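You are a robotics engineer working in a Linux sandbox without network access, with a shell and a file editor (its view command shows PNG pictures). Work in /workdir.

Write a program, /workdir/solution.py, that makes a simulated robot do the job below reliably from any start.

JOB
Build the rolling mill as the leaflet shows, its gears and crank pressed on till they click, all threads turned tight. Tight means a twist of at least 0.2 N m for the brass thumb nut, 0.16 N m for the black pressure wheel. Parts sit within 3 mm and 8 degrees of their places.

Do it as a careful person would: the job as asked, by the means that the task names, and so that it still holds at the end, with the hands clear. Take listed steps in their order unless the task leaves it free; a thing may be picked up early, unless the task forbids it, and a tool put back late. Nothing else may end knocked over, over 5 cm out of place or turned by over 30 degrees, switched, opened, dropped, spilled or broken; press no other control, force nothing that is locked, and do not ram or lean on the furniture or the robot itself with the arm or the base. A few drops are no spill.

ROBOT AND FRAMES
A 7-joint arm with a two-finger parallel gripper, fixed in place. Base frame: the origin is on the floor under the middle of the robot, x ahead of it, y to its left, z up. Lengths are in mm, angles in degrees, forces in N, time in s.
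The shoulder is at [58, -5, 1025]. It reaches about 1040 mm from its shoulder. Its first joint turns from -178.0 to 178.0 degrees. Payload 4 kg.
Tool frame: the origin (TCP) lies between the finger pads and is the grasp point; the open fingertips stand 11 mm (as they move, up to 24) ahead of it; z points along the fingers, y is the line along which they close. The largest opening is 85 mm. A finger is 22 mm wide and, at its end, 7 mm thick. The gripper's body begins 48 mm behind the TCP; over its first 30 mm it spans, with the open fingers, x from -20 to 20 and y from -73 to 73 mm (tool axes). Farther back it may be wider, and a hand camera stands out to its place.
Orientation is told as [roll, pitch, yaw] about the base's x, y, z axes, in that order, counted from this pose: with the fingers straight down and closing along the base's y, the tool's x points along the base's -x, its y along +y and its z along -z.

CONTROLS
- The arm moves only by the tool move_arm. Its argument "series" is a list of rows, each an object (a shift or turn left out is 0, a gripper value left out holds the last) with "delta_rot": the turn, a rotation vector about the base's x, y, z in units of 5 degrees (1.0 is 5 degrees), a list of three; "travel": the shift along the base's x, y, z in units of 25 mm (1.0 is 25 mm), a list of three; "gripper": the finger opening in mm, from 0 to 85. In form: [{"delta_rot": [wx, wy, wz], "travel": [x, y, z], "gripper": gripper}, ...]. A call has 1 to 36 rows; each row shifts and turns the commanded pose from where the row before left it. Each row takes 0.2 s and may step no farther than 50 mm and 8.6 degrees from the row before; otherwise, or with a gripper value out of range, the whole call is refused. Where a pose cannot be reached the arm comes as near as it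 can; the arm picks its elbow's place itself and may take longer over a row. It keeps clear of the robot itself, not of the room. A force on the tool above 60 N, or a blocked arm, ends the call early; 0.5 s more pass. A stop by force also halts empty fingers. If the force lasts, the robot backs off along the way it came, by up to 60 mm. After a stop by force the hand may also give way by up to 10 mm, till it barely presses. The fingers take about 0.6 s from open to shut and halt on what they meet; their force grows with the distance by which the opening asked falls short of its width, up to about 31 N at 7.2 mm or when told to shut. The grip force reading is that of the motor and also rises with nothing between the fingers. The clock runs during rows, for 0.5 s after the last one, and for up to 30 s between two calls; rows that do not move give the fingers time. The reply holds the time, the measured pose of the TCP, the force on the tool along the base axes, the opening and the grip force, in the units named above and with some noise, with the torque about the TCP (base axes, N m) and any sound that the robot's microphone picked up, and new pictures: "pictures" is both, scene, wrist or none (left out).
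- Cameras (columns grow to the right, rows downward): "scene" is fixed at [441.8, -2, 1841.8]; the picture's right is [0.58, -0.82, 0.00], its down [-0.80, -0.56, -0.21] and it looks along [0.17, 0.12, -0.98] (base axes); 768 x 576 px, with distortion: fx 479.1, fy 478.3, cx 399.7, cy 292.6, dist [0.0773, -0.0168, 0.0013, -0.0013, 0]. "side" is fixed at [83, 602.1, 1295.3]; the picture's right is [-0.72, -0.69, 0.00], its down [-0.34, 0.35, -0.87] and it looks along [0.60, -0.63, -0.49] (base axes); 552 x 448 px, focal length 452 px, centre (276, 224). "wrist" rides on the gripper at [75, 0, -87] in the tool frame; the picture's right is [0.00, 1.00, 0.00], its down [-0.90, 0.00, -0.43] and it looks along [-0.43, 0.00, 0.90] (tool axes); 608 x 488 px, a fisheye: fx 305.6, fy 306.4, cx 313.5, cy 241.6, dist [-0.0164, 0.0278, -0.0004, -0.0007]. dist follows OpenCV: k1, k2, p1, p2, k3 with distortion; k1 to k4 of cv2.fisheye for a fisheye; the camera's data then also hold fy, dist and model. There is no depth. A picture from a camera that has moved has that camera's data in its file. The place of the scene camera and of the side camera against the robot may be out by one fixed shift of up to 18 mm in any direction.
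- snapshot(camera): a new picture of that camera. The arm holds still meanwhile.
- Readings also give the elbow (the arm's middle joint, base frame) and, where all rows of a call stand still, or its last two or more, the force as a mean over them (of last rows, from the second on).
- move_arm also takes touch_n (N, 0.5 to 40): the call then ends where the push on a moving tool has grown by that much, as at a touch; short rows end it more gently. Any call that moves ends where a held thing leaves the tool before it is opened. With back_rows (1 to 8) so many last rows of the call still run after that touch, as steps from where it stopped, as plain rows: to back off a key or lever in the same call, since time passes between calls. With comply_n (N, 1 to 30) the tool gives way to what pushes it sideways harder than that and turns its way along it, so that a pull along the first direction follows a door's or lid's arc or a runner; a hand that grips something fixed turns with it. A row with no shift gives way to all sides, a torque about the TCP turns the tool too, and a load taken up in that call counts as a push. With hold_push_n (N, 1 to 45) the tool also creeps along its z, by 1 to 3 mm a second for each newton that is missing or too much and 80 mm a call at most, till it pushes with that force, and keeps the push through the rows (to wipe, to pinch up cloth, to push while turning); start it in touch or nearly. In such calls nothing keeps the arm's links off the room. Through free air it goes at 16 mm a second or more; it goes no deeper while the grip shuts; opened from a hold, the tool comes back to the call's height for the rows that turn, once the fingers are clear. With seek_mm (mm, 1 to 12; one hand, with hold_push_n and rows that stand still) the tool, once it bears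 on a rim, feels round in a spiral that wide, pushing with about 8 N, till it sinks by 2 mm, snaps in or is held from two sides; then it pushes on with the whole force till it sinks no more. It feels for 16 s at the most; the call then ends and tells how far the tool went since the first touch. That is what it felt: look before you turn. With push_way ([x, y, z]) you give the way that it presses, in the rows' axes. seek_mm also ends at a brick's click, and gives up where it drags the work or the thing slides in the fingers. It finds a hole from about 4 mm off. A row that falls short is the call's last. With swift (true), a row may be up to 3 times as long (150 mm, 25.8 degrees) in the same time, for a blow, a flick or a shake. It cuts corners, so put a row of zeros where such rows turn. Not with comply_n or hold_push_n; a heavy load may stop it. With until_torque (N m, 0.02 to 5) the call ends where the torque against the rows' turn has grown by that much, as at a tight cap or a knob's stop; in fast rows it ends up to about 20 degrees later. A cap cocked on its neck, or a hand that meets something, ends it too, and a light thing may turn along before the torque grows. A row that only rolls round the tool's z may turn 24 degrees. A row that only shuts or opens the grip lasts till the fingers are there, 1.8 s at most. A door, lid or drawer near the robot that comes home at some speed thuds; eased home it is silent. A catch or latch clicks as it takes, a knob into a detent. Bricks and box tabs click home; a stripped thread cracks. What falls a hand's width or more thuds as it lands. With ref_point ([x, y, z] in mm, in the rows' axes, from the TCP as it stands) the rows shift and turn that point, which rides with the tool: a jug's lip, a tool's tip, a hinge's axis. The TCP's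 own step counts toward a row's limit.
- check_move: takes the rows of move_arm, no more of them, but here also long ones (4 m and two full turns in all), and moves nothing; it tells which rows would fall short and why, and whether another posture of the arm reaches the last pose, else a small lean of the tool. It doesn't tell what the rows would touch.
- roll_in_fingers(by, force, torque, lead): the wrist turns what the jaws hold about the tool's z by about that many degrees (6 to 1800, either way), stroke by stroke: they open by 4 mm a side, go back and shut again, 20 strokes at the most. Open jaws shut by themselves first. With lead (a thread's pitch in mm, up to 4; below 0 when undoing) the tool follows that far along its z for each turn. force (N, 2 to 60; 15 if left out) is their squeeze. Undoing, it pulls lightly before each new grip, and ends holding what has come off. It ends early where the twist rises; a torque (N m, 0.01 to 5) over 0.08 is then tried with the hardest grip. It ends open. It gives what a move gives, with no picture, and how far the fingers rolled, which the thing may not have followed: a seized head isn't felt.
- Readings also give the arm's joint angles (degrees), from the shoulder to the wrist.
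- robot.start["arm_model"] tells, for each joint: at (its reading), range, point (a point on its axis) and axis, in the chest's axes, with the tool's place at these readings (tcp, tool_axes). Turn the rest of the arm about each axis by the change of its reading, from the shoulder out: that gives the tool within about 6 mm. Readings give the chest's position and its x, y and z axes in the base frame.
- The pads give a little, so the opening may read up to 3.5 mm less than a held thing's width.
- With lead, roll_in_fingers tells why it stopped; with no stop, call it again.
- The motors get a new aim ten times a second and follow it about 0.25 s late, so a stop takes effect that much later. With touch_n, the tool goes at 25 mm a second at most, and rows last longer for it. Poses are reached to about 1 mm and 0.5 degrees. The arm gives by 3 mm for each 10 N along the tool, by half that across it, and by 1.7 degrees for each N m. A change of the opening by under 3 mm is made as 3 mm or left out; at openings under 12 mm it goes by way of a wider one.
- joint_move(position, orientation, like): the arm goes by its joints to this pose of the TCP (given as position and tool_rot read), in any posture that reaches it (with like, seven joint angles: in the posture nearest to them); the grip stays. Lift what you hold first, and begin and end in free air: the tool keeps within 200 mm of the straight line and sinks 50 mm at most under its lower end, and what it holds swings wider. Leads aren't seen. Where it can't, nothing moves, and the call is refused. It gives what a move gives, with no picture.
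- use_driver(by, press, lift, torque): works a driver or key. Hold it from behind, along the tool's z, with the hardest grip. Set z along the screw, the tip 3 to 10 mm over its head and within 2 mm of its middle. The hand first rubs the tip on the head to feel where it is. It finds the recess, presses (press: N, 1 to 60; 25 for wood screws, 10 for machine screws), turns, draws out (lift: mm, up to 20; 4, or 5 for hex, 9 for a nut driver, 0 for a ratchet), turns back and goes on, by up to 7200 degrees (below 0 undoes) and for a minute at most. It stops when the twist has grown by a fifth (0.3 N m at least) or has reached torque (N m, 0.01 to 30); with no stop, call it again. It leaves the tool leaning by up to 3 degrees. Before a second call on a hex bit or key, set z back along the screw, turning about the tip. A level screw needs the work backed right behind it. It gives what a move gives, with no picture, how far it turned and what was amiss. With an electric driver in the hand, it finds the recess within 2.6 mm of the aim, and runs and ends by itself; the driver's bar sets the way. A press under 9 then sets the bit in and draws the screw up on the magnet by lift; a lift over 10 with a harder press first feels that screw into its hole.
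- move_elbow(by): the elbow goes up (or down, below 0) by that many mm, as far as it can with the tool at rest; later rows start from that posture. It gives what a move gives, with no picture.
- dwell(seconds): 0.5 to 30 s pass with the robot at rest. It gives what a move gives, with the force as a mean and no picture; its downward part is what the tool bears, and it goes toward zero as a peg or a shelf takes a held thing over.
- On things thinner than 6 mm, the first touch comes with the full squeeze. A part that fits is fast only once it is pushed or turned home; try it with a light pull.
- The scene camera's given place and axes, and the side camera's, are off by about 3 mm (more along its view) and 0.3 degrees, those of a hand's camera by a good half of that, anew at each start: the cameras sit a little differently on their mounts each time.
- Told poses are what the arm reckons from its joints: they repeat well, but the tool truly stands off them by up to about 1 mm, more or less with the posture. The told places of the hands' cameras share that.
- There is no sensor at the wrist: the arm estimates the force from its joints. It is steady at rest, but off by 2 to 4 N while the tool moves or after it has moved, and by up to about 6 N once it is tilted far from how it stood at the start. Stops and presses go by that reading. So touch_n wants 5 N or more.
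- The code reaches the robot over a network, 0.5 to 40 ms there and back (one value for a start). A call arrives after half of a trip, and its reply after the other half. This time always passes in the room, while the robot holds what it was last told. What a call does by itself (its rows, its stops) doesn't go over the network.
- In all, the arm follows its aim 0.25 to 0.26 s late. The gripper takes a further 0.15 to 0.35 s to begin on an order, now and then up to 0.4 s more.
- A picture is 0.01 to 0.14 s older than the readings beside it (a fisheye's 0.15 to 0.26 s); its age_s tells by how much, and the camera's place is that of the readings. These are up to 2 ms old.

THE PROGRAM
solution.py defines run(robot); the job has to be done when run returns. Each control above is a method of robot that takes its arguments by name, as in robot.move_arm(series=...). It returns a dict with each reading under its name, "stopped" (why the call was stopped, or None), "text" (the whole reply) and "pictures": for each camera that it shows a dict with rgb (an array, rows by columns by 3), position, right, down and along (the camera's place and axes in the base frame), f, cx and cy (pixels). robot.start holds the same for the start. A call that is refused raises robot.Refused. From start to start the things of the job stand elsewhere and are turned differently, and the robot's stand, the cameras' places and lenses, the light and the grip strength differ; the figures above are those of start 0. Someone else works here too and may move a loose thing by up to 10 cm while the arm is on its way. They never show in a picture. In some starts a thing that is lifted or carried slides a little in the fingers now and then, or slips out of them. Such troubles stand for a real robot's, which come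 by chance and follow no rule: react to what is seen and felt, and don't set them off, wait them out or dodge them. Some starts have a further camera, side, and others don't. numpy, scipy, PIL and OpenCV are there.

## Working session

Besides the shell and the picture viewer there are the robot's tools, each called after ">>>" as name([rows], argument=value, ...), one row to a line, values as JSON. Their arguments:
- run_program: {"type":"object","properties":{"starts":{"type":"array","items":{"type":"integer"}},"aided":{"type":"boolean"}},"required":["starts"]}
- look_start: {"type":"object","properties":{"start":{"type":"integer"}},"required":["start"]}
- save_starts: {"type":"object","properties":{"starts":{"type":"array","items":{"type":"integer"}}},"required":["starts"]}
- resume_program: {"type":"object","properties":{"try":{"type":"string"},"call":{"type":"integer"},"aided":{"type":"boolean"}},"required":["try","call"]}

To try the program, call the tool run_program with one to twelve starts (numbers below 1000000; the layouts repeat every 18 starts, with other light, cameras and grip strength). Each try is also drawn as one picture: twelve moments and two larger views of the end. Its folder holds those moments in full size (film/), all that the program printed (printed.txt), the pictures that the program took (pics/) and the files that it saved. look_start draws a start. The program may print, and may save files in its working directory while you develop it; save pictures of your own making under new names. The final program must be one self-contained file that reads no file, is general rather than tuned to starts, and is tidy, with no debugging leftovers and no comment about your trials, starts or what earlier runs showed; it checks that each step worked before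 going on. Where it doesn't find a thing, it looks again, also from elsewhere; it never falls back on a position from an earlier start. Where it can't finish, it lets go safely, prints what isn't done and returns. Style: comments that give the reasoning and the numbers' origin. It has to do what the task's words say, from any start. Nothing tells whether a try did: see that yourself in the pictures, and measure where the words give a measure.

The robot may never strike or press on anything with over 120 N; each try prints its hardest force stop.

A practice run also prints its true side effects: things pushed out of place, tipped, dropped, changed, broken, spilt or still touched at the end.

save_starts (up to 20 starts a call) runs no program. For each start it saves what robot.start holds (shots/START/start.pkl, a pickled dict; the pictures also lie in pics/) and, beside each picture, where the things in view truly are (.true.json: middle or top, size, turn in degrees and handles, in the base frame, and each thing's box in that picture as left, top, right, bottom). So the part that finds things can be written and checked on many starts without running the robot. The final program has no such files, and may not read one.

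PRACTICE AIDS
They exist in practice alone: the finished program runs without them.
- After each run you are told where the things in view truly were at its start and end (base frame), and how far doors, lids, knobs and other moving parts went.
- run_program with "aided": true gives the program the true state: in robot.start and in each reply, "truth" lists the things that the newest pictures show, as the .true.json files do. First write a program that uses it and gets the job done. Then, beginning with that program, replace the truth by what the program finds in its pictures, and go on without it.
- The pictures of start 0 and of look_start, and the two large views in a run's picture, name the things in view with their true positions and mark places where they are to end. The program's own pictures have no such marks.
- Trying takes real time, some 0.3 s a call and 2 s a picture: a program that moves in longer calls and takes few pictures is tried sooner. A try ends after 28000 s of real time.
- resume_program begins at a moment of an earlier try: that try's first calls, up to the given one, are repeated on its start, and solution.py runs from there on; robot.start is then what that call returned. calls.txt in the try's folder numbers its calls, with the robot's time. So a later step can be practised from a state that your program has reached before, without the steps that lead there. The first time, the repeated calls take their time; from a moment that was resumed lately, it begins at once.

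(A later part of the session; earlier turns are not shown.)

```bash
cd /workdir; cat src/50_bench.py
```

```text
# ---------------------------------------------------------------- finding things

def tint(logs):
    """Brightness, red over green and green over blue from the logarithms of R, G and B."""
    return np.stack([logs[..., 1], logs[..., 0] - logs[..., 1], logs[..., 1] - logs[..., 2]], -1)


def best(matches):
    return max(matches, key=lambda match: match[0], default=(0, None))


class Bench:
    """What is known of the table top, the mill and the things round it."""

    def __init__(self, mill):
        self.mill = mill
        self.things, self.stands = [], []
        self.area = Box((-330, 530), (-240, 400), 1e3)      # until the table's edges are seen
        self.leaflet = mill @ shift(0, 140, 0)
        self.wood = None

    @property
    def level(self):
        return self.mill[2, 3]

    def solids(self, *but):
        return [(FRAME, self.mill)] + [(t.shape, t.pose) for t in self.things if t not in but]

    def colours(self, view):
        """Each pixel's colour class. Colours are taken relative to the wood nearby, which takes
        out the light's and the camera's cast; the bounds lie midway between the materials."""
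        if not hasattr(view, "colours"):
            tints = tint(2 * np.log(view.image))
            if self.wood is None:
                ring = [self.mill @ turn(Z, angle) @ [radius, 0, 0, 1]
                        for angle in range(0, 360, 5) for radius in (110, 130, 150)]
                pixels = view.project(np.array(ring)[:, :3])
                self.wood = np.median(sample(tints, pixels[view.within(pixels)]), 0)
            small = tints[::4, ::4]
            wooden = view.open_pixels[::4, ::4] & (norm((small - self.wood) / [1.5, 0.08, 0.13]) < 1)
            wooden = wooden.astype(np.float32)[..., None].repeat(3, 2)
            sums, counts = (sum(w * cv2.GaussianBlur(m, (0, 0), s) for s, w in ((7, 1), (30, 0.02)))
                            for m in (wooden * small, wooden))
            view.tints = tints - cv2.resize((sums + 1e-5 * self.wood) / (counts + 1e-5), tints.shape[1::-1])
            light, red, yellow = view.tints.transpose(2, 0, 1)
            # Where yellow metal mirrors the lamp, the sensor's red is full and the tint is lost.
            burnt = (view.rgb[..., 0] > 248) & (view.rgb[..., 2] < 0.85 * view.rgb[..., 1])
            view.colours = np.select(
                [(red < -0.33) & ~burnt, (red > 0.35) & (red > yellow),
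                 (light < -0.9) & (yellow < 0.2) | (light < -0.25) & (red + yellow < -0.2),
                 (red + yellow < -0.25) & ~burnt, (yellow - 2.5 * red > 0.15) & (yellow > 0.25),
                 (red > 0.05) & (yellow > 0.1), (light > 0.28) & ((yellow > -0.1) | burnt), abs(light) < 0.4],
                range(OTHER), OTHER).astype(np.uint8)
        return view.colours

    def painted(self, view, kind):
        """The mask of the pixels that have a kind's colours; dark steel may pass for black."""
        also = {RED: BLACK, STEEL: BLACK, BLACK: STEEL, BRASS: GLARE, BRONZE: GLARE}.get(kind.colour)
        return (self.colours(view) == kind.colour) | (self.colours(view) == also)

    def unexplained(self, view, kind=None):
        """The pixels that no known thing accounts for. With a kind, only the things count that
        could be taken for it, so that it is also found on top of others."""
        solids = self.solids() if kind is None else [(FRAME if kind is PLATE else FITTINGS, self.mill)] + [
            (t.shape, t.pose) for t in self.things if t.kind.family == kind.family]
        return view.open_pixels & ~grow(np.any([view.cover(shape, pose) for shape, pose in solids], 0), 2)

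    def plain_ground(self, view):
        """The pixels that have the table or the frame behind them; floor, wall and leaflet look like steel."""
        if not hasattr(view, "ground"):
            pixels = np.indices(view.rgb.shape[:2])[::-1, 1::3, 1::3].transpose(1, 2, 0)
            table = self.on_table(view.on_level(pixels, self.level), 3) & (view.rays(pixels)[..., 2] < -0.3)
            table = cv2.resize(table.astype(np.uint8), view.rgb.shape[1::-1]) > 0
            view.ground = table | view.cover(FRAME, self.mill)
        return view.ground

    def overlap(self, view, kind, pose, free):
        """The share of its outline that has its colour, less the share of a band round it that has."""
        inside, painted = view.cover(kind.shape, pose), self.painted(view, kind)
        back = inv(self.mill)
        if FRAME.hides(apply(back @ pose, kind.shape.core[:40]), apply(back, view.eye)).mean() > 0.1:
            free = free & (self.colours(view) != GREEN)
        telling = free & self.plain_ground(view)
        band = grow(inside, 4) & ~grow(inside, 1) & telling
        inside = ~grow(~inside, 1)
        if (inside & telling).sum() <= 0.4 * inside.sum() or not band.any():
            return None
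        spilt = painted & (self.colours(view) != BLACK) if kind.colour == STEEL else painted
        share = painted[inside & telling].mean() - spilt[band].mean()
        if kind.colour == BRONZE:
            # The two bearings differ in where their notch is, so the face opposite has to look even.
            face, out = (20, 1) if kind is UPPER else (0, -1)
            if out * unit(apply(inv(pose), view.eye))[2] > 0.5:
                light = sample(view.tints, view.project(apply(pose, [[0, y, face] for y in range(-10, 11)])))
                share -= np.clip(4 * (light[:, 0].std() - 0.03), 0, 0.4)
        if kind in (LONG, SHORT):
            # What tells the rollers and their two ways round apart is where they end. That only
            # shows from the side, as their polished end faces mirror the wood.
            ray, changes = unit(apply(inv(pose), view.eye)), []
            across = np.outer(range(-8, 9, 2), unit(np.cross(X, ray)))
            for end, out in ((kind.shape.lo[0], -1), (kind.shape.hi[0], 1)):
                points = apply(pose, [[(end + s * out * d) * X + across for d in range(5, 12)] for s in SIDES])
                if abs(ray[0]) > 0.6 or view.marked(free, points).mean((1, 2)).min() < 0.5:
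                    return None
                changes.append(view.marked(spilt & free, points[0]).any(1).mean()
                               - view.marked(spilt & telling, points[1]).any(1).mean())
            share += 0.7 * min(changes) - 0.4
        return share

    def presence(self, view, thing):
        """The share of a thing that shows its colour where it should be, or None if it is hidden."""
        points = in_sight(view, thing.shape, thing.pose, thing.shape.core, self.solids(thing))
        if len(points) > 0.1 * len(thing.shape.core):
            return view.marked(self.painted(view, thing.kind), apply(thing.pose, points)).mean()

    def audit(self, view):
        """Strikes off the loose parts that a picture shows to be gone, and returns them."""
        near = [t for t in self.things if t.loose and t.kind in PARTS and self.remoteness(view, t.middle) < 330]
        shares = [self.presence(view, thing) for thing in near]
        print('   audit', [(t.kind.name, round(s, 2)) for t, s in zip(near, shares) if s is not None and s < 0.7]) #DEV
        gone = [thing for thing, share in zip(near, shares) if share is not None and share < 0.3]
        self.things = [thing for thing in self.things if thing not in gone]
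        return gone

    def blobs(self, view, free):
        """Patches of the parts' colours on the table: (colour, middle of what they show, pixels)."""
        for colour in range(GLARE):
            mask = np.isin(self.colours(view), [colour] + [GLARE] * (colour in (BRASS, BRONZE)))
            mask = (mask & free & self.plain_ground(view)).astype(np.uint8)
            mask = grow(cv2.morphologyEx(mask, cv2.MORPH_OPEN, np.ones((5, 5))), 1)
            count, labels, stats, centres = cv2.connectedComponentsWithStats(mask.astype(np.uint8))
            for k in range(1, count):
                point = view.on_level(centres[k], self.level + 15)
                area = stats[k, cv2.CC_STAT_AREA] * (norm(point - view.eye) / view.f[0]) ** 2
                # The least that a part shows is the crank handle's end, 170 square mm.
                if 130 < area < 20000 and norm(point - view.eye) < 600:
                    yield colour, point, np.nonzero(labels == k)

    def on_table(self, points, margin=0.0):
        """Which points lie over the table, short of its edges and of the leaflet."""
        inside = self.area.distance(apply(inv(self.mill), points)) < -margin
        behind = Box(225, (-12, 1e3), 1e3).distance(apply(inv(self.leaflet), points)) < margin
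        return inside & ~behind

    def map_table(self, views):
        """Finds the table's edges and the leaflet's foot from where the views show bare wood."""
        grid = np.stack(np.meshgrid(np.arange(-600.0, 800, 4), np.arange(-400.0, 700, 4), 0), -1)[:, :, 0]
        seen, wooden = np.zeros((2,) + grid.shape[:2])
        for view in views:
            points = apply(self.mill, grid)
            masks = np.dstack([self.unexplained(view), self.colours(view) == WOOD]).astype(np.float32)
            free, wood = (sample(masks, view.project(points)) > 0.5).transpose(2, 0, 1)
            free &= unit(view.eye - points)[..., 2] > 0.5
            seen, wooden = seen + free, wooden + (free & wood)
        labels, _ = ndimage.label(ndimage.binary_opening(wooden > 0.2 * seen, iterations=2))
        top = labels == np.argmax(np.bincount(labels[labels > 0]))
        lo, hi = np.percentile(grid[top], (0.2, 99.8), axis=0)
        self.area = Box((lo[0] - 2, hi[0] + 2), (lo[1] - 2, hi[1] + 2), 1e3)
        # The leaflet hides a stretch of the table that is wider than any part, 140 mm.
        hidden = ~top & (self.area.distance(grid * [1, 0, 1]) < 0) & (grid[..., 1] > 80)
        hidden = cv2.morphologyEx(hidden.astype(np.uint8), cv2.MORPH_OPEN, np.ones((35, 35))) > 0
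        columns = np.flatnonzero(hidden.any(0))
        rim = grid[hidden.argmax(0)[columns], columns]
        lines = [shift(point) @ turn(Z, yaw) for point in rim[::3] for yaw in range(-30, 31)
                 if abs(point[0]) < 150]
        foot = max(lines, key=lambda line: (abs(apply(inv(line), rim)[:, 1]) < 4).sum())
        along, off, _ = apply(inv(foot), grid[~top & (self.area.distance(grid) < 0)]).T
        along = along[abs(off - 12) < 6]
        middle = max(range(-200, 200, 4), key=lambda x: (abs(along - x) < 210).sum())
        self.leaflet = self.mill @ foot @ shift(middle, 0, 0)

    def find_block(self, views):
        """The wooden block has the table's colour, but shows two dark holes 64 mm apart."""
        found = []
        for view in views:
            light = np.where(self.colours(view) >= BRONZE, view.tints[..., 0], 0).astype(np.float32)
            dark = (cv2.medianBlur(cv2.GaussianBlur(light, (0, 0), 5), 5) - cv2.GaussianBlur(light, (0, 0), 1.5))
            peaks = (dark == cv2.dilate(dark, np.ones((9, 9)))) & (dark > 0.15) & self.unexplained(view)
            holes = [view.on_level(pixel[::-1], self.level + 15) for pixel in np.argwhere(peaks)]
            holes = [hole for hole in holes if self.on_table(hole) and norm(hole - view.eye) < 480]
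            for a, b in itertools.combinations(holes, 2):
                if abs(norm(a - b) - 64) < 3:
                    pose = shift((a + b) / 2 - 15 * Z) @ turn(Z, heading(a - b))
                    found.append(fit_pose([view], BLOCK.shape, pose, [3, 3, 0, 0, 0, 3]))
        pose, score = max(found, key=lambda entry: entry[1], default=(None, 0))
        if score > 0.4:
            self.things.append(Thing(BLOCK, pose))

    def note_stands(self):
        """The wooden stands hardly show against the table, but the parts that lie in them do."""
        self.stands = [(t.kind.stand, t.pose) for t in self.things
                       if t.kind.stand and abs(t.pose[2, 3] + t.kind.stand.lo[2] - self.level) < 2]

    def loose(self, kind):
        return [thing for thing in self.things if thing.kind is kind and thing.loose]

    def missing(self):
        return [kind for kind in PARTS if sum(t.kind is kind for t in self.things) < kind.count]

    def take_stock(self, views):
        """Names the parts that plainly lie as they were laid out. The second round is for the
        kinds whose patch first went to a like one."""
        for _ in range(2):
            options = [(kind, kind.rests[0]) for kind in self.missing()]
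            if not options:
                break
            free = {view: self.unexplained(view) for view in views}
            patches = [(view, *blob) for view in views for blob in self.blobs(view, free[view])]
            new, tried = [], []
            for view, colour, point, pixels in sorted(patches, key=lambda p: self.remoteness(p[0], p[2])):
                if free[view][pixels].mean() < 0.45 or sum(c == colour and norm(p - point) < 25 for c, p in tried) > 1:
                    continue
                tried.append((colour, point))
                near = sorted((v for v in views if v is not view and self.remoteness(v, point) < 520),
                              key=lambda v: self.remoteness(v, point))
                score, thing = best(match for kind, rest in options if kind.colour == colour
                                    for match in self.resting([view] + near[:1], free, kind, rest, point))
                if score > 1.35:
                    new.append((score, thing))
                    free = {v: mask & ~grow(v.cover(thing.shape, thing.pose), 2) for v, mask in free.items()}
            for score, thing in sorted(new, key=lambda entry: -entry[0]):
                if thing.kind in self.missing():
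                    self.things.append(thing)
                    print('   found', thing.kind.name, apply(inv(self.mill), thing.middle), round(score, 2)) #DEV

    def remoteness(self, view, point):
        """A point's distance from the camera, with more added the less is seen of its surroundings."""
        if not hasattr(view, "clear"):
            view.clear = view.open_pixels & ~view.cover(FRAME, self.mill)
        ring = [point + 30 * turn(Z, angle)[:3, 0] for angle in range(0, 360, 45)]
        return norm(point - view.eye) + 400 * (1 - view.marked(view.clear, ring).mean())

    def match(self, views, free, kind, pose, spread):
        """(score, thing) for a part fitted to the views from a first guess of its pose.

        The score adds the shares of matching edges and colour: about 1.6 for the right part,
        and 1.3 for a toothed one seen so near that its teeth show.
        """
        pose, edges = fit_pose(views, kind.shape, pose, spread, self.solids())
        shares = [self.overlap(view, kind, pose, free[view]) for view in views]
        score = edges + np.mean([share for share in shares if share is not None] or [0])
        return score * self.possible(kind.shape, pose), Thing(kind, pose)

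    def possible(self, shape, pose):
        """Whether a thing can lie like that: over the table, neither sunk into anything nor in mid-air."""
        points = apply(pose, shape.points)
        height = points[:, 2].min() - self.level
        return bool(self.on_table(points, -12).mean() > 0.9 and min(height, gap(shape, pose, FRAME, self.mill)) > -4
                    and (height < 20 or any(gap(shape, pose, *solid) < 5 for solid in self.solids())))

    def resting(self, views, free, kind, rest, point):
        """The matches for a part that lies in a rest on the table, where the first view shows a point."""
        view = views[0]
        # Of the crank, the patch is its red handle; of a roller, its body.
        seen = kind.shape.hulls[2 if kind in (CRANK, WHEEL) else 0].mean(0)
        middle = view.on_level(view.project(point), self.level + apply(rest, seen)[2])
        poses = [shift(middle) @ turn(Z, yaw) @ shift(-apply(rest, seen)) @ rest
                 for yaw in kind.yaws(rest, 15 if kind.shape.radius < 40 else 6)]
        possible = grow(self.painted(view, kind), int(7 * view.f[0] / norm(middle - view.eye))) | ~free[view]
        poses = [p for p in poses if view.marked(possible, apply(p, kind.shape.points[::5])).mean() > 0.7]
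        poses = search(view, kind.shape, poses, 6 + 0.35 * kind.shape.radius, free[view])[:2 + (kind in (LONG, SHORT))]
        poses += [pose @ turn(Z, 180) for pose in poses if kind in (LONG, SHORT)]
        return [self.match(views, free, kind, pose, [5, 5, 0, 0, 0, 8]) for pose in poses]

    def votes(self, views, kind, points):
        """For each point, the views that show a kind's colour there, less those that see through it."""
        rows, votes = np.c_[points, np.arange(len(points))], np.zeros(len(points))
        around = Shape([Box(*zip(points.min(0) - 1, points.max(0) + 1))], step=50)
        for view in views:
            painted = self.painted(view, kind)
            votes += view.marked(painted & self.unexplained(view, kind) & self.plain_ground(view), points)
            bare = in_sight(view, around, np.eye(4), rows[~view.marked(painted, points)], self.solids())
            votes[bare[:, 3].astype(int)] -= 1
        taken = np.any([shape.distance(apply(inv(pose), points)) < -1 for shape, pose in self.solids()], 0)
        return np.where(taken | (points[:, 2] < self.level - 1), -len(views), votes)

    def leads(self, views):
        """(kind, point) for the patches in the views that may be missing parts, at any height."""
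        for kind, view in itertools.product(self.missing(), views):
            for colour, point, _ in self.blobs(view, self.unexplained(view, kind)):
                if colour == kind.colour:
                    ray = np.array([view.on_level(view.project(point), self.level + z) for z in range(4, 160, 4)])
                    votes = self.votes(views, kind, ray)
                    if votes.max() > 0:
                        yield kind, ray[votes == votes.max()][:8].mean(0)

    def lying_anyhow(self, views, free, kind, point):
        """The matches for a part near a point that may lean on something or lie on top of it.
        Random poses are jostled till they keep within its outline in each view and fill it."""
        shape, rng = kind.shape, np.random.default_rng(0)
        step = (shape.radius + 20) / 25
        grid = point + step * (np.indices((51, 51, 51)).reshape(3, -1).T - 25)
        votes = self.votes(views, kind, grid).reshape(51, 51, 51)
        labels, _ = ndimage.label(votes == votes.max())
        sizes = np.bincount(labels.ravel(), np.exp(-(norm(grid - point) / 15) ** 2))
        body = grid[labels.ravel() == 1 + np.argmax(sizes[1:])]
        votes = ndimage.gaussian_filter(ndimage.maximum_filter(votes, 3), 0.7)
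        normals = []
        for view in views:
            rays = unit(body - view.eye)
            for angle in range(0, 360, 30):
                out = (lean_to(rays.mean(0)) @ turn(Z, angle))[:3, 0]
                grazing = rays[np.argmax(rays @ out)]
                normals.append(unit(out - (out @ grazing) * grazing))
        normals = np.array(normals)
        outline = (normals @ body.T).max(1)
        points = rng.permutation(shape.points)[:200] - shape.middle
        turns = Rotation.random(1000, random_state=0).as_matrix()
        places, worth = np.tile(body.mean(0), (1000, 1)), np.full(1000, -np.inf)
        for size in np.geomspace(0.2, 0.02, 90):
            new_turns = Rotation.from_rotvec(rng.normal(0, size, places.shape)).as_matrix() @ turns
            new_places = places + rng.normal(0, 0.4 * size * shape.radius, places.shape)
            moved = new_turns @ points.T + new_places[..., None]
            cells = (moved.swapaxes(0, 1) - point[:, None, None]) / step + 25
            new = (ndimage.map_coordinates(votes, cells, order=1, mode="nearest").mean(1)
                   - 0.5 * np.clip((outline - (normals @ moved).max(2)) / step, 0, 4).mean(1))
            up = new > worth
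            turns[up], places[up], worth[up] = new_turns[up], new_places[up], new[up]
            keep = np.argsort(-worth)[:max(120, len(worth) * 24 // 25)]
            turns, places, worth = turns[keep], places[keep], worth[keep]
        poses = []
        for axes, place in zip(turns, places):
            pose = shift(place - axes @ shape.middle)
            pose[:3, :3] = axes
            if len(poses) < 10 and all(kind.turned(pose, other) > 15 for other in poses):
                poses.append(pose)
        spread = [5, 5, 5, 10, 10, 10]
        poses = [fit_pose(views, shape, pose, spread, self.solids(), (6, 4))[0] for pose in poses]
        return [self.match(views, free, kind, pose, spread) for pose in poses]

    def make_out(self, views, kind, point):
        """The best match for a part in close views of a point; a plain rest is given the benefit."""
        free = {view: self.unexplained(view, kind) for view in views}
        score, thing = best(self.lying_anyhow(views, free, kind, point))
        found = [(score - 0.1, thing)]
        for rest in kind.rests:
            found += self.resting(views, free, kind, rest, point)
            # Also the rest that is nearest to the free pose.
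            pose = min(thing.pose @ twins(kind), key=lambda p: angle_between(p[2, :3], rest[2, :3]))
            pose = nudge(pose @ shift(kind.shape.middle), np.r_[0, 0, 0, turn_between(lean_to(-(pose @ inv(rest))[:3, 2]), AS_IS)])
            pose[2, 3] = self.level + apply(rest, kind.shape.middle)[2]
            found.append(self.match(views, free, kind, pose @ shift(-kind.shape.middle), [5, 5, 0, 0, 0, 8]))
        print('   make_out', kind.name, [(round(float(s), 2), round(angle_between(Z, t.pose[:3, 2])), round(t.middle[2] - self.level)) for s, t in found[:1] + sorted(found[1:], key=lambda e: -e[0])[:4]]) #DEV
        return best(found)
```

```bash
cd /workdir; cat src/60_plan.py src/65_steps.py
```

```text
# ---------------------------------------------------------------- planning grips

def rims(height, width, lowest=None, yaws=range(0, 180, 15), x=0.0):
    return [(shift(x, 0, height) @ turn(Z, yaw), width, lowest) for yaw in yaws]


# Where a kind can be gripped: (a pose in its axes whose y is the closing line, the width there,
# the least height in that pose's axes for the pads). The blocks keep their lower ends free for
# the slot; the steel tables are also taken off centre, since the columns flank their inner half.
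HANDLES = {
    LOWER: rims(12.5, 15, -2.5, [90]) + rims(10, 15, None, [90]) + rims(10, 28.8, None, [0]),
    SPACER: rims(26, 15, -7, [90]) + rims(17.5, 15, None, [90]) + rims(17.5, 28.8, None, [0]),
    LONG: rims(0, 34, -8, [0]),
    TABLE: rims(5, 43.8, None, [0]) + [(shift(0, y, 5) @ turn(Z, 90), 44, None) for y in (0, 12, 17, 21)],
    PLATE: rims(14, 26, -4),
    NUT: rims(10.5, 24.4, -7, [0]) + rims(10.5, 24.4, None, [0]) + [(shift(0, 0, 8) @ turn(X, 90), 16, None)],
    WHEEL: rims(38, 25.6, -5.5, [0]) + rims(26, 35.8, None, [0])
    + [(shift(0, 0, 17) @ OVER, 15.2, -4), (shift(0, 0, 22.2) @ turn(X, -90), 44.4, None)],
    TEE: rims(22, 16, -12.5, (-15, 0, 15)) + rims(4, 48) + rims(31.6, 52, -15, [90]),
    BRASS_GEAR: [(turn(Y, 90), 34.4, -6.5)],
    TRAY: rims(2.7, 39.2, None, [0]),
    CRANK: rims(8, 19.8) + rims(26, 15.6, -14, range(0, 180, 30), x=39),
}
HANDLES.update({UPPER: HANDLES[LOWER], SHORT: HANDLES[LONG], BLACK_GEAR: HANDLES[BRASS_GEAR]})
PLAY = 6            # by how much the fingers open to let go of a part in the mill
STEEPEST = 60       # leaning further, the hand's body would touch the table
FLOOR_GAP = 0.9     # the tool lands within about that of its aim


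class Grip:
    """The tool's pose in a part's axes, the part's width there, and how poor a hold that is.
    A rough grip takes the part by its corners, so that it turns as the fingers shut."""

    def __init__(self, pose, width, cost, rough=False):
        self.pose, self.width, self.cost, self.rough = pose, width, cost, rough


# One carry: the part's pose in the turn that suits the grip, where to, and whether that is its goal.
Leg = collections.namedtuple("Leg", "cost thing grip pose to last", defaults=[None] * 4)


# The centre gear cannot be turned from its side to upright in one grip. It is put down on its
# rim, leaning by 38 degrees, and falls flat from there, as it would from up to 60.
ON_RIM = resting_on(turn(X, 38), TEE.shape)


def toppled(thing):
    return thing.kind is TEE and thing.pose[2, 2] < 0.5


@functools.cache
def grips(kind):
    """All ways to hold a kind. For each handle and lean, the pads are set where they cover the
    most of it while they clear the table under it, or under it in two rests for turning it over."""
    flips = kind.twins + ([] if kind.axis is None else [turn(kind.axis, 180)])
    offsets = np.array([[x, 0, z] for x in np.arange(-9.0, 10) for z in np.arange(-12, 6, 0.5)])
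    rests = [shift(0, 0, -kind.stand.hi[2])] + kind.rests[1:] if kind.stand else kind.rests
    found = []
    for handle, width, lowest in HANDLES[kind]:
        face = np.array([[x, width / 2 - 0.25, z] for x in range(-20, 21) for z in range(-20, 21)])
        face = face[kind.shape.distance(apply(handle, face)) < 0] * [1, 0, 1]
        corners = np.array(list(itertools.product((-11, 11), (-width / 2 - 12, width / 2 + 12), [0])))
        for lean in range(-180, 180, 5):
            leaning = handle @ turn(Y, lean)
            floors = [(rest @ flip @ leaning)[2] for rest in rests for flip in flips]
            floors = [floor for floor in floors if angle_between(floor[:3], Z) < STEEPEST + 1]
            if not floors:
                continue
            points = apply(turn(Y, -lean), face) - offsets[:, None]
            covered = (abs(points[..., 0]) < 10.1) & (points[..., 2] > 0.4)
            weights = (covered / np.maximum(covered.sum(1, keepdims=True), 1))[..., None]
            # How well the pads resist turning grows with the spread of their contact; 4 mm is ample.
            spread = np.sqrt(abs((weights * points ** 2).sum(1) - (weights * points).sum(1) ** 2).sum(1))
            depth = (weights * points).sum(1)[:, 2]
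            cost = (0.6 * np.maximum(0, 4 - spread) + 0.15 * np.maximum(0, 7 - depth)
                    + abs(offsets - [0, 0, -8]) @ [0.1, 0, 0.02])
            tips = offsets[:, None] + corners
            if lowest is not None:
                cost[apply(turn(Y, lean), tips)[..., 2].min(1) < lowest] = np.inf
            cost[spread < 1.1] = np.inf
            clear = [(tips @ floor[:3] + floor[3]).min(1) >= FLOOR_GAP for floor in floors]
            choices = [np.where(a & b, cost, np.inf) for a in clear for b in clear]
            for best in {np.argmin(choice) for choice in choices if choice.min() < np.inf}:
                for flip in (0, 180):
                    pose = leaning @ shift(offsets[best] + tip_reach(width) * Z) @ turn(Z, flip) @ FINGERS_DOWN
                    if gap(hand_shape(width + 3), pose, kind.shape, np.eye(4)) > 0.7:
                        found.append(Grip(pose, width, cost[best]))
    return found


@functools.cache
def grip_arrays(kind):
    ways = grips(kind)
    return np.array([grip.pose for grip in ways]), np.array([hand_shape(grip.width).corners for grip in ways])


@functools.cache
def twins(kind):
    """The turns that leave a kind looking the same."""
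    spins = [np.eye(4)] if kind.axis is None else [turn(kind.axis, angle) for angle in range(0, 360, 15)]
    return np.array([twin @ spin for twin in kind.twins for spin in spins])


class Planner:
    """Chooses how to take a part to its goal: at once, or by way of free places on the table
    where it is beyond upright reach, hemmed in, or lying the wrong way for its last grip."""

    # The A3 leaflet leans back by 28 degrees on a prop of its own width.
    LEAFLET = Shape([Box(215, (-8, 150), (0, 300))], step=25)

    def __init__(self, arm, bench):
        self.arm, self.bench = arm, bench

    def room(self, shape, pose, *but, enough=6.0):
        """How near a shape comes to the things, the leaflet and the wall at the table's right."""
        bench, back = self.bench, inv(pose)
        solids = bench.solids(*but) + bench.stands + [(self.LEAFLET, bench.leaflet @ turn(X, -28))]
        distances = shape.distance(apply(back, [apply(place, other.middle) for other, place in solids]))
        least = min(enough, bench.area.hi[0] - 6 - apply(inv(bench.mill) @ pose, shape.points)[:, 0].max())
        for (other, place), distance in zip(solids, distances):
            if least > 0 and distance < other.radius + least:
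                least = gap(shape, pose, other, place, least)
        return least

    def opening(self, tool, width, thing, plays=(16, 9), way=Z):
        """The first opening, with so much play, that has room on its way to a grip, and that room."""
        for play in plays:
            room = 6
            for step in (0, 15, 30):
                if room > 0:
                    room = self.room(hand_shape(width + play), shift(step * way) @ tool, thing, enough=room)
            if room >= 3:
                break
        return width + play, room

    def spots(self, thing):
        """The places with the most room round them, in bands of distance from the shoulder."""
        bench, area = self.bench, self.bench.area
        points = apply(bench.mill, [[x, y, 0] for x in np.arange(area.lo[0], area.hi[0] - 70, 12)
                                    for y in np.arange(area.lo[1], 200, 12)])
        points = points[bench.on_table(points, thing.shape.radius + 35)]
        room = np.full(len(points), 70.0)
        for shape, pose in bench.solids(thing) + bench.stands:
            flat = norm((points[:, None] - apply(pose, shape.points[::7]))[..., :2]).min(1)
            room = np.minimum(room, flat - (30 if shape is FRAME else 0) - thing.shape.radius)
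        merit = room - 0.03 * norm(points - thing.middle)
        bands = (norm((points - self.arm.shoulder)[:, :2]) // 70).astype(int)
        best = [np.argmax(np.where(bands == band, merit, -np.inf)) for band in range(5, 12) if band in bands]
        return [(points[k], (70 - merit[k]) / 40) for k in best if room[k] > 8]

    def lay_bys(self, thing):
        """The poses in which a part can be put down on the way, each with its cost."""
        kind = thing.kind
        rests = kind.rests[:1 if thing.pose[2, 2] > 0.99 else None]
        if kind.stand or kind is WHEEL:     # a wheel would topple from the tip of its screw
            rests = kind.rests[1:]
        if toppled(thing):
            rests = [kind.rests[1], ON_RIM]
        for rest, (spot, cost) in itertools.product(rests, self.spots(thing)):
            centred = shift(apply(rest, kind.shape.middle) * [-1, -1, 0]) @ rest
            for yaw in kind.yaws(rest, 20):
                yield shift(spot) @ turn(Z, yaw) @ centred, cost / 2

    def reach_costs(self, kind, pose):
        """For each of a part's twins and grips, what it costs the arm to be there."""
        holds, corners = grip_arrays(kind)
        tools = (pose @ twins(kind))[:, None] @ holds
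        lean = np.degrees(np.arccos(np.clip(-tools[..., 2, 2], -1, 1)))
        t, g = np.nonzero(lean < STEEPEST + 1)
        height = (corners[g] @ tools[t, g, 2, :3, None]).min((1, 2)) + tools[t, g, 2, 3] - self.bench.level
        t, g = (index[height > FLOOR_GAP - 0.5] for index in (t, g))
        costs = np.full(lean.shape, np.inf, np.float32)
        costs[t, g] = self.arm.strain(tools[t, g]) + lean[t, g] / 40 + abs(self.arm.posture(tools[t, g])[2]) / 300
        return costs

    def route(self, thing, goal, shunned=()):
        """The first leg of the cheapest way to the goal, or to any free place if that is None."""
        kind, ways, spins = thing.kind, grips(thing.kind), twins(thing.kind)
        own = np.array([grip.cost + 2 * shunned.count(grip) for grip in ways])
        places = [thing.pose, thing.pose if goal is None else goal]
        costs, checked = [self.reach_costs(kind, place) for place in places], set()

        def cheapest(legs):
            """The cost and the (place, twin, grip) chain of the best way in so many legs."""
            table = np.array([cost.min(0) for cost in costs])
            ends = np.arange(len(places)) > 1 if goal is None else np.arange(len(places)) == 1
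            if toppled(thing):
                ends = np.isclose([place[2, 2] for place in places], ON_RIM[2, 2])
            while True:
                left = [np.where(ends, 0, np.inf)]
                for _ in range(legs):
                    left.append((table + (table + left[-1][:, None]).min(0) + own).min(1))
                    left[-1][1] = np.inf
                if left[-1][0] == np.inf:
                    return np.inf, None
                chain, place = [], 0
                for after in left[-2::-1]:
                    total = table[place] + own + table + after[:, None]
                    total[0] = np.inf
                    to, g = np.unravel_index(total.argmin(), total.shape)
                    chain, place = chain + [(p, costs[p][:, g].argmin(), g) for p in (place, to)], to
                # Collisions take long to check, so only the best chain's grips are checked.
                if checked.issuperset(chain):
                    return left[-1][0] + 4 * legs, chain
                for p, t, g in set(chain) - checked:
                    checked.add((p, t, g))
                    leaving = ([PLAY], self.bench.mill[:3, :3] @ unit(APPROACH.get(kind, Z))) if p == 1 else ()
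                    room = self.opening(places[p] @ spins[t] @ ways[g].pose, ways[g].width, thing, *leaving)[1]
                    costs[p][t, g] += np.inf if room < 0.8 else 0.5 * max(0, 4 - room)
                    table[p, g] = costs[p][:, g].min()

        best = cheapest(1)
        if best[0] > 10:
            for place, extra in self.lay_bys(thing):
                places.append(place)
                costs.append(self.reach_costs(kind, place) + extra)
            for legs in (1, 2, 3, 4):
                if legs <= 2 or best[0] == np.inf:
                    best = min(best, cheapest(legs), key=lambda entry: entry[0])
        if best[1] is None:
            return Leg(np.inf, thing)
        (_, first, g), (to, last, _) = best[1][:2]
        self.chain = [(places[p] @ spins[t] @ ways[g].pose, ways[g]) for p, t, g in best[1]]; self.n = len(checked) #DEV
        return Leg(best[0], thing, ways[g], thing.pose @ spins[first], places[to] @ spins[last], to == 1)

    def fish_out(self, thing):
        """The leg to a free place for a part that lies where no proper grip has room."""
        points, found = apply(thing.pose, thing.shape.points), []
        middles = {tuple(apply(thing.pose, hull.mean(0)).round()) for hull in thing.shape.hulls[:3]}
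        for middle, yaw, lean, cant, depth in itertools.product(
                middles, range(0, 360, 15), range(-45, 46, 15), (0, -15, 15), (9, 4, 0)):
            tips = shift(middle) @ turn(Z, yaw) @ turn(Y, lean) @ turn(X, cant) @ FINGERS_DOWN @ shift(0, 0, depth)
            x, y, z = apply(inv(tips), points).T
            y = y[(abs(x) < 12) & (z < 0)]
            if len(y) and 8 < np.ptp(y) < 70:
                tool = tips @ shift(0, (y.min() + y.max()) / 2, -tip_reach(np.ptp(y)))
                low = apply(tool, hand_shape(np.ptp(y)).corners)[:, 2].min() - self.bench.level - 1.5
                if low > -4:
                    tool = shift(0, 0, max(0, -low)) @ tool
                    cost = self.arm.strain(tool) + (abs(lean) + 3 * abs(cant) + 2 * np.ptp(y)) / 60 - depth / 10
                    found.append((cost, tool, np.ptp(y)))
        spots = sorted(self.spots(thing), key=lambda entry: entry[1])
        foot = np.r_[thing.middle[:2], points[:, 2].min()]
        for cost, tool, width in sorted(found, key=lambda entry: entry[0]):
            if (cost < np.inf and self.opening(tool, width, thing)[1] > 0.8
                    and gap(hand_shape(width + 9), tool, thing.shape, thing.pose) > 1):
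                for spot, _ in spots:
                    move = shift(spot) @ turn(Z, self.arm.facing(spot) - self.arm.facing(foot)) @ shift(-foot)
                    if self.arm.strain(move @ tool) < 3 and self.opening(move @ tool, width, thing)[1] > 3:
                        grip = Grip(inv(thing.pose) @ tool, width, cost, rough=True)
                        return Leg(cost, thing, grip, thing.pose, move @ thing.pose, False)
        return Leg(np.inf, thing)

    def shove(self, thing):
        """For a part that the open fingers cannot get at: a pose for the shut ones, behind it or
        else pressed on its top, and the stroke that takes it to where it has the most room."""
        hand, foot = hand_shape(0), apply(thing.pose, thing.shape.points)[:, 2].min()
        strokes = [50 * (self.bench.mill @ turn(Z, bearing))[:3, 0] for bearing in range(0, 360, 15)]
        rooms = [[self.room(thing.shape, shift(part * stroke + 2 * Z) @ thing.pose, thing, enough=40)
                  for part in (0.2, 0.4, 0.6, 0.8, 1)] for stroke in strokes]
        strokes = [stroke for room, stroke in sorted(zip(rooms, strokes), key=lambda entry: -entry[0][-1])
                   if min(room) > -1 and self.bench.on_table(thing.middle + stroke, 40)]
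        for on_top, stroke, lean, yaw in itertools.product(
                (False, True), strokes, (0, 15, -15, 30, -30, 45, -45), range(0, 360, 30)):
            tool = (shift(*thing.middle[:2], foot + 3 + 11 * abs(np.sin(np.radians(lean))))
                    @ turn(Z, heading(stroke) + yaw) @ turn(Y, lean) @ FINGERS_DOWN @ shift(0, 0, -tip_reach(0)))
            if self.arm.strain(tool) > 4:
                continue
            while gap(hand, tool, thing.shape, thing.pose) < 2:
                tool = shift(Z if on_top else -unit(stroke)) @ tool
            path = [shift(step) @ tool for step in (0 * Z, 20 * Z, 40 * Z, 70 * Z, stroke / 2, stroke)]
            if all(self.arm.strain(pose) < np.inf and self.room(hand, pose, thing) > 1 for pose in path):
                # The arm gives by 3 mm for 10 N.
                return shift(0, 0, -6 * on_top) @ tool, stroke
        return None, None


# ---------------------------------------------------------------- the leaflet's steps

LOWER_AXIS, UPPER_AXIS, PLATE_TOP = SILL + 20, SILL + 20 + 35, TOP + 9
STEPS = (
    [(LOWER, shift(s * SLOT, 0, SILL)) for s in SIDES]
    + [(LONG, shift(0, 0, LOWER_AXIS))]
    + [(SPACER, shift(s * SLOT, 0, LOWER_AXIS)) for s in SIDES]
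    + [(SHORT, shift(0, 0, UPPER_AXIS))]
    + [(UPPER, shift(s * SLOT, 0, UPPER_AXIS)) for s in SIDES]
    + [(TABLE, shift(0, s * PEG, PEDESTAL)) for s in SIDES]
    + [(PLATE, shift(0, 0, TOP))]
    + [(NUT, shift(s * SLOT, s * STUD, PLATE_TOP)) for s in SIDES]
    + [(WHEEL, shift(s * SLOT, 0, PLATE_TOP - 11)) for s in SIDES]
    + [(TEE, shift(0, 0, TOP + 18.8)),
       (BRASS_GEAR, shift(60.5, 0, LOWER_AXIS)), (BLACK_GEAR, shift(60.5, 0, UPPER_AXIS)),
       (CRANK, shift(67.5, 0, LOWER_AXIS) @ turn(Y, 90))])

# From where a part is let go to where it hangs 5 mm clear of its slot, pegs, stud or shaft.
APPROACH = {LOWER: 12.5 * Z, UPPER: 12.5 * Z, SPACER: 22 * Z, LONG: 70 * Z, SHORT: 35 * Z, TABLE: 16 * Z,
            PLATE: 30 * Z, NUT: 13.5 * Z, WHEEL: 12 * Z, TEE: 23 * Z,
            BRASS_GEAR: 37 * X, BLACK_GEAR: 20 * X, CRANK: 24 * X}
# Per threaded kind: how far above its seat the thread takes it, the height of the TCP over its
# foot for turning it, and the torque that the job asks for.
THREADS = {NUT: (7.5, 28.0, 0.2), WHEEL: (4.0, 56.5, 0.16)}
PITCH = 1.25        # M8
PRESSED = (BRASS_GEAR, BLACK_GEAR, CRANK)
# The slots are too narrow for the fingers, so a block is put in as far as it stands out of
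# them and slides down the rest.
SLOTTED = {LOWER: 7.5, UPPER: 7.5, SPACER: 17}


def release_pose(kind, seat):
    """Where a part is let go."""
    if kind in THREADS:
        return shift(0, 0, THREADS[kind][0]) @ seat
    return at(seat, [seat[0, 3], 0, TOP - SLOTTED[kind]]) if kind in SLOTTED else seat
```

```bash
cd /workdir; sed -n 1,300p src/70_builder.py
```

```text
# ---------------------------------------------------------------- the work

LEVEL_FIT = [4, 4, 0, 0, 0, 6]      # a thing on the table can only shift and turn in its plane
WIDE = (7, 5, 4, 3, 2, 1.5, 1.5)    # search widths in pixels for a pose that may be 3 mm out
CARRY = 25          # mm a row with a part in the hand, so that one that slips is not flung
BERTH = 125         # the frame's base reaches 90 mm from its middle, and a part 35 mm from the fingers
# Places (mill axes) whose pictures together cover the table from two sides.
SURVEY = [(-210, 70), (-210, -110), (0, -130), (190, -110), (370, -110), (370, 120), (190, 100), (0, 100)]


class Builder:
    def __init__(self, robot):
        self.robot, self.arm = robot, Arm(robot)
        self.bench = self.planner = None
        self.held = self.width = self.in_hand = self.first_sight = None
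        self.way_out = 30 * Z
        self.last_seen = None       # where to begin looking for a missing part
        self.given_up = []          # the kinds that the last search did not turn up

    # ---- looking

    def spot_mill(self, picture):
        """The frame's rough pose in the scene camera's picture, and how well it matches."""
        view = View(picture)
        _, red, yellow = tint(2 * np.log(view.image)).transpose(2, 0, 1)
        green = cv2.morphologyEx(((red < -0.18) & (yellow > 0.03)).astype(np.uint8), cv2.MORPH_CLOSE, np.ones((3, 3)))
        _, _, stats, centres = cv2.connectedComponentsWithStats(green)
        found = []
        for k in np.argsort(-stats[1:, cv2.CC_STAT_AREA])[:3] + 1:
            # The search begins at a usual table's height, 750 mm, and the fit corrects it.
            foot = view.on_level(centres[k], 800) - 50 * Z
            poses = search(view, FRAME, [shift(foot) @ turn(Z, yaw) for yaw in range(0, 180, 10)], 70)
            found += [fit_pose([view], FRAME, pose, [10, 10, 10, 0, 0, 5]) for pose in poses[:4]]
        pose, score = max(found, key=lambda entry: entry[1], default=(np.eye(4), 0))
        # The frame looks the same from both sides; its front is the side that the robot stands on.
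        return pose @ turn(Z, 180 * (apply(inv(pose), self.arm.shoulder)[1] > 0)), score

    def find_mill(self):
        """The frame's pose, confirmed with the hand's camera from above, and that picture."""
        arm, picture = self.arm, self.robot.start["pictures"]["scene"]
        for swing in (25, -50, 25):
            mill, score = self.spot_mill(picture)
            print('scene', mill[:3, 3], score) #DEV
            if score > 0.3:
                toward = unit((arm.shoulder - mill[:3, 3]) * [1, 1, 0])
                arm.unwind(mill[:3, 3] + 110 * toward + 340 * Z)
                view = arm.look(arm.stance(mill[:3, 3] + 60 * toward + 300 * Z))
                poses = search(view, FRAME, [shift(0, 0, z) @ mill for z in range(-40, 41, 10)], 30)
                score, mill = best(fit_pose([view], FRAME, pose, [10, 10, 10, 0, 0, 3], reaches=WIDE)[::-1]
                                   for pose in poses[:3])
                print('wrist', mill[:3, 3], score) #DEV
                if score > 0.35:
                    return mill, view
            # The arm itself may be what hides it.
            aside = shift(arm.shoulder) @ turn(Z, swing) @ shift(-arm.shoulder) @ arm.aim
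            arm.go(aside)
            picture = self.robot.snapshot(camera="scene")["pictures"]["scene"]
        raise Trouble("the mill's frame is not to be seen")

    def get_bearings(self):
        """Finds the frame, how the camera sits on the hand, the table and all the parts."""
        arm = self.arm
        mill, *views = self.find_mill()
        for spin in (100, 0, -100):
            pose = arm.stance(mill[:3, 3] + 190 * Z, 0, spin) @ shift(-20, 0, 0)
            views.append(arm.look(*arm.sweep(arm.aim, pose)))
        self.bench = bench = Bench(mill)
        self.planner = Planner(arm, bench)
        self.last_seen = mill[:3, 3]
        views += [self.look_at(apply(mill, [x, y, 0]), 340) for x, y in SURVEY]
        self.calibrate(views, 10)
        bench.map_table(views)
        bench.take_stock(views)
        bench.find_block(views)
        bench.note_stands()
        # Pictures from above cannot tell a higher table from a camera that sits lower on the hand.
        rise = shift(0, 0, self.feel_table() - bench.level)
        bench.mill, arm.mount = rise @ bench.mill, inv(rise) @ arm.mount
        for thing in bench.things:
            thing.pose = rise @ thing.pose
        self.calibrate(views, 0)
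        print('mill', bench.mill[:3, 3], 'rise', rise[2, 3], 'missing', [k.name for k in bench.missing()]) #DEV
        self.find_missing(views)
        bench.note_stands()

    def calibrate(self, views, height_spread):
        """Fits the frame's pose and the camera's place on the hand to views from many sides."""
        mill, mount = self.bench.mill, self.arm.mount
        terms = [(view, visible_edges(view, FRAME, mill),
                  lambda x, tool=view.tool: inv(tool @ nudge(mount, x[6:])) @ nudge(mill, x[:6])) for view in views]
        x, score = fit_edges(terms, [10, 10, height_spread, 0, 0, 3, 3, 3, 3, 0.3, 0.3, 0.3], WIDE)
        print('mount', x, score) #DEV
        self.bench.mill, self.arm.mount = nudge(mill, x[:6]), nudge(mount, x[6:])
        for view in views:
            view.pose = view.tool @ self.arm.mount

    def feel_table(self):
        """The table's height, from a light touch of the shut fingertips on bare wood."""
        arm, bench = self.arm, self.bench
        spots = self.planner.spots(Thing(NUT, bench.mill))
        poses = [(arm.stance(spot + tip_reach(0) * Z), cost) for spot, cost in spots]
        for pose, _ in sorted(poses, key=lambda entry: entry[1] + arm.strain(entry[0]))[:3]:
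            arm.go(*self.way_to(shift(0, 0, 50) @ pose), grip=0, rest=2)
            if arm.move(shift(0, 0, 7) @ pose, touch_n=8) is None:
                arm.move(shift(0, 0, -8) @ pose, touch_n=6, pace=2)
            level = arm.place[2] - tip_reach(0)
            arm.go(shift(0, 0, 60) @ pose)
            if abs(level - bench.level) < 5:
                return level
        return bench.level

    def look_at(self, point, distance):
        """A picture of a point from as steeply above it as the arm can reach."""
        arm = self.arm
        for lean in range(5, 75, 5):
            pose = arm.stance(point, lean) @ shift(-arm.mount[:3, 3] - distance * unit([-0.1, 0, 1]))
            pose[2, 3] = max(pose[2, 3], self.bench.level + 215)
            if arm.strain(pose) < 1.5:
                break
        return arm.look(*self.way_to(arm.within_reach(pose)), grip=85)

    def look_closely(self, thing, wanted, opening=85, orientations=()):
        """A near picture that shows much of a thing; wanted rates the direction from it to the camera."""
        arm, middle = self.arm, thing.middle
        stances = [arm.stance(middle, lean, spin) for lean in range(0, 80, 12) for spin in (0, -90, 90)]
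        options = []
        for k, stance in enumerate([at(pose, middle) for pose in orientations] + stances):
            for x, y, distance in itertools.product((0, -0.2, -0.45), (0, -0.6, 0.6), (140, 180, 240)):
                pose = stance @ shift(-arm.mount[:3, 3] - distance * unit([x, y, 1]))
                merit = wanted(-stance[:3, :3] @ unit([x, y, 1])) + 0.3 * (k < len(orientations))
                options.append((merit - distance / 300 - 0.2 * abs(y) - 0.15 * arm.strain(pose)
                                - norm(turn_between(stances[0], pose)) / 1000, pose))
        points = apply(thing.pose, thing.shape.core[:60])
        nearby = [(shape, pose) for shape, pose in self.bench.solids(thing)
                  if norm(pose[:3, 3] - middle) < shape.radius + 90]
        choice = -np.inf, None
        for merit, pose in sorted(options, key=lambda option: -option[0]):
            if merit <= choice[0]:
                break
            if self.headroom(pose) > 45 and self.clearance(pose, 12) > 11:
                eye = apply(pose, arm.mount[:3, 3])
                hidden = np.any([shape.hides(apply(inv(place), points), apply(inv(place), eye))
                                 for shape, place in nearby + [(hand_shape(opening, 3.0), pose)]], 0)
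                choice = best([choice, (merit - 2 * hidden.mean(), pose)])
        if choice[1] is None:
            return self.look_at(middle, 300)
        return arm.look(*self.way_to(choice[1]), grip=opening)

    def look_round(self, thing, count):
        """Takes near pictures of a thing, each from a new side, and yields those taken so far."""
        views = []
        for _ in range(count):
            sides = [unit(view.eye - thing.middle) for view in views] or [Z]
            views.append(self.look_closely(thing, lambda way: min(45, *(angle_between(way, s) for s in sides)) / 30))
            yield views

    def examine(self, kind, point):
        """Looks whether a missing part lies at a point, and how."""
        *_, views = self.look_round(Thing(PATCH, shift(point)), 3)
        score, thing = self.bench.make_out(views, kind, point)
        print('EXAMINE', kind.name, [v.n for v in views], point.tolist(), round(score, 2), apply(inv(self.bench.mill), thing.middle)); tr(self, thing) #DEV
        if score > 1.05:
            thing.examined = True
            self.bench.things.append(thing)

    def find_missing(self, views=()):
        """Follows up what the given views show of the missing parts, then looks round where one
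        was seen last, then all over the table."""
        bench, views, tried = self.bench, list(views), []
        x, y, _ = apply(inv(bench.mill), self.last_seen)
        stops = [(x - 70, y), (x + 70, y), (x, y - 90), (x, y + 90)] + SURVEY
        while True:
            for kind, point in bench.leads(views) if len(views) > 1 else ():
                if kind in bench.missing() and all(k is not kind or norm(p - point) > 30 for k, p in tried):
                    tried.append((kind, point))
                    self.examine(kind, point)
            if not bench.missing() or not stops:
                break
            x, y = stops.pop(0)
            views = views[-2:] + [self.look_at(apply(bench.mill, [np.clip(x, -280, 380), np.clip(y, -140, 130), 0]), 300)]
            bench.audit(views[-1])
        self.given_up = bench.missing()

    # ---- moving

    def bodies(self, pose):
        """What moves with the tool."""
        if self.held is None:
            return [(BUSY_HAND, pose)]
        return [(hand_shape(self.arm.opening), pose), (self.held.shape, pose @ self.in_hand)]

    def clearance(self, pose, enough):
        return min(self.planner.room(shape, place, self.held, enough=enough) for shape, place in self.bodies(pose))

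    def headroom(self, pose):
        return min(apply(place, shape.points)[:, 2].min() for shape, place in self.bodies(pose)) - self.bench.level

    def round_mill(self, a, b):
        """Places between a and b (mill axes) that keep the way as far from the mill as its ends are,
        up to BERTH, so that a part is not carried over the open frame."""
        berth = min(BERTH, norm(a[:2]), norm(b[:2]))
        if norm(np.linspace(a, b, 20)[:, :2]).min() >= 0.9 * berth:
            return []
        via = apply(turn(Z, heading(a) + wrap(heading(b) - heading(a)) / 2), [berth, 0, (a[2] + b[2]) / 2])
        return [*self.round_mill(a, via), via, *self.round_mill(via, b)]

    def detour(self, pose):
        """The places by which a held part goes to a pose: it leaves or enters the mill by the nearest side."""
        back = inv(self.bench.mill)
        a, b = (apply(back @ tool @ self.in_hand, [0, 0, 0]) for tool in (self.arm.aim, pose))
        ends = []
        for end, other in ((a, b), (b, a)):
            out = end * [1, 1, 0] if norm(end[:2]) > 10 else np.sign(other[1]) * Y
            ends.append(max(BERTH, norm(end[:2])) * unit(out) + end[2] * Z)
        places = np.array([ends[0], *self.round_mill(*ends), ends[1]])
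        offsets = np.linspace(apply(back, self.arm.aim[:3, 3]) - a, apply(back, pose[:3, 3]) - b, len(places))
        return apply(self.bench.mill, places + offsets)

    def way_to(self, pose):
        """Poses up, across and down to a pose. A part is carried no higher than it takes to clear
        the tallest loose one, 45 mm, and the mill, so that it would not fall far."""
        arm = self.arm
        steps, heights = [arm.aim] + arm.sweep(arm.aim, pose, self.detour(pose) if self.held else ()), []
        for step in steps:
            low = 55 - self.headroom(step)
            rises = (low if self.held else max(low, 0)) + np.arange(0, 200, 15)
            needed = self.clearance(shift(0, 0, rises[-1]) @ step, 14) - 0.5
            heights.append(step[2, 3] + next(r for r in rises if self.clearance(shift(0, 0, r) @ step, 14) > needed))
        heights = ndimage.maximum_filter1d(heights, 3)
        return [arm.within_reach(at(step, [*step[:2, 3], z])) for step, z in zip(steps, heights)] + [pose]

    # ---- taking and putting down

    def lose(self, thing, point):
        self.last_seen = np.array(point)
        self.bench.things = [t for t in self.bench.things if t is not thing]

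    def pick(self, leg, lift):
        """Takes the part of a leg, after a last look at it, and draws it away by lift."""
        arm, bench, thing, grip, pose = self.arm, self.bench, leg.thing, leg.grip, leg.pose
        tool = pose @ grip.pose
        opening, _ = self.planner.opening(tool, grip.width, thing)
        # Seen from straight above, its place does not depend on its exact height.
        view = self.look_closely(thing, lambda way: 2 * way[2], opening, [tool])
        turned = [nudge(pose, [0, 0, 0, 0, 0, yaw]) for yaw in range(-6, 7, 3)]
        guesses = [pose] + search(view, thing.shape, turned, 7)[:2]
        seen, edges = max((fit_pose([view], thing.shape, guess, LEVEL_FIT, bench.solids(thing), WIDE[1:])
                           for guess in guesses), key=lambda entry: entry[1])
        if thing.kind.yaws(pose, 90)[-1] == 0:
            seen = at(pose, seen[:3, 3])
        thing.pose, tool = seen, seen @ grip.pose
        print('seen', view.n, seen[:3, 3] - pose[:3, 3], turn_between(pose, seen)[2:], round(edges, 2), bench.presence(view, thing)); tr(self, thing) #DEV
        gone = bench.audit(view)
        if edges < 0.5 * thing.kind.sharpness and not thing.examined:
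            gone.append(thing)
        if gone:
            self.lose(gone[-1], gone[-1].middle)
            raise Trouble(f"the {gone[-1].kind.name} is not where it was")
        top = apply(seen, thing.shape.points)[:, 2].max()
        near = shift(0, 0, top + 6 - apply(tool, hand_shape(opening).corners)[:, 2].min()) @ tool
        arm.go(*self.way_to(near), grip=opening, rest=2)
        if arm.feel(tool) < 3:
            in_hand = inv(arm.pose) @ seen
            if grip.rough:
                arm.move(grip=0, rest=2)    # the part may jerk round, which ends the call
            view = arm.look(grip=0)
            if abs(arm.opening - grip.width) < 2.5 or grip.rough and not arm.empty():
                # Shutting centres the part between the pads.
                self.in_hand = shift(0, -apply(in_hand, grip.pose[:3, 3])[1], 0) @ in_hand
                self.held, self.width, thing.examined = thing, arm.opening, False
                self.first_sight = view
                dump_hand(self, view, 'grip') #DEV
                return arm.go(arm.within_reach(shift(lift) @ arm.aim), pace=15)
        self.lose(thing, thing.middle)
        raise Trouble(f"the fingers missed the {thing.kind.name}")

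    def let_go(self, pose, way, play=PLAY):
        """Opens, draws back and notes the part's pose."""
        arm, thing = self.arm, self.held
        arm.go(grip=self.width + play, rest=2)
        thing.pose, self.held = pose, None
        arm.go(arm.within_reach(shift(40 * way) @ arm.aim), pace=15)

    def set_down(self, pose):
        arm = self.arm
        tool = pose @ inv(self.in_hand)
        arm.go(*self.way_to(shift(0, 0, 20) @ tool), pace=CARRY, rest=2)
        arm.feel(shift(0, 0, -1) @ tool)
        self.let_go(pose, Z, self.planner.opening(tool, self.width, self.held, (16, PLAY))[0] - self.width)

    def shove(self, thing):
        """Pushes a part out of a tight spot, if that can be done, and has it looked for anew."""
        arm = self.arm
        tool, stroke = self.planner.shove(thing)
        print('SHOVE', thing.kind.name, tool is not None and (apply(inv(self.bench.mill) @ tool, [0, 0, 24]), inv(self.bench.mill)[:3, :3] @ stroke)) #DEV
        if tool is not None:
            arm.go(*self.way_to(arm.within_reach(shift(0, 0, 150) @ tool)), grip=0, rest=3)
            arm.go(shift(0, 0, 70) @ tool, rest=2)
```

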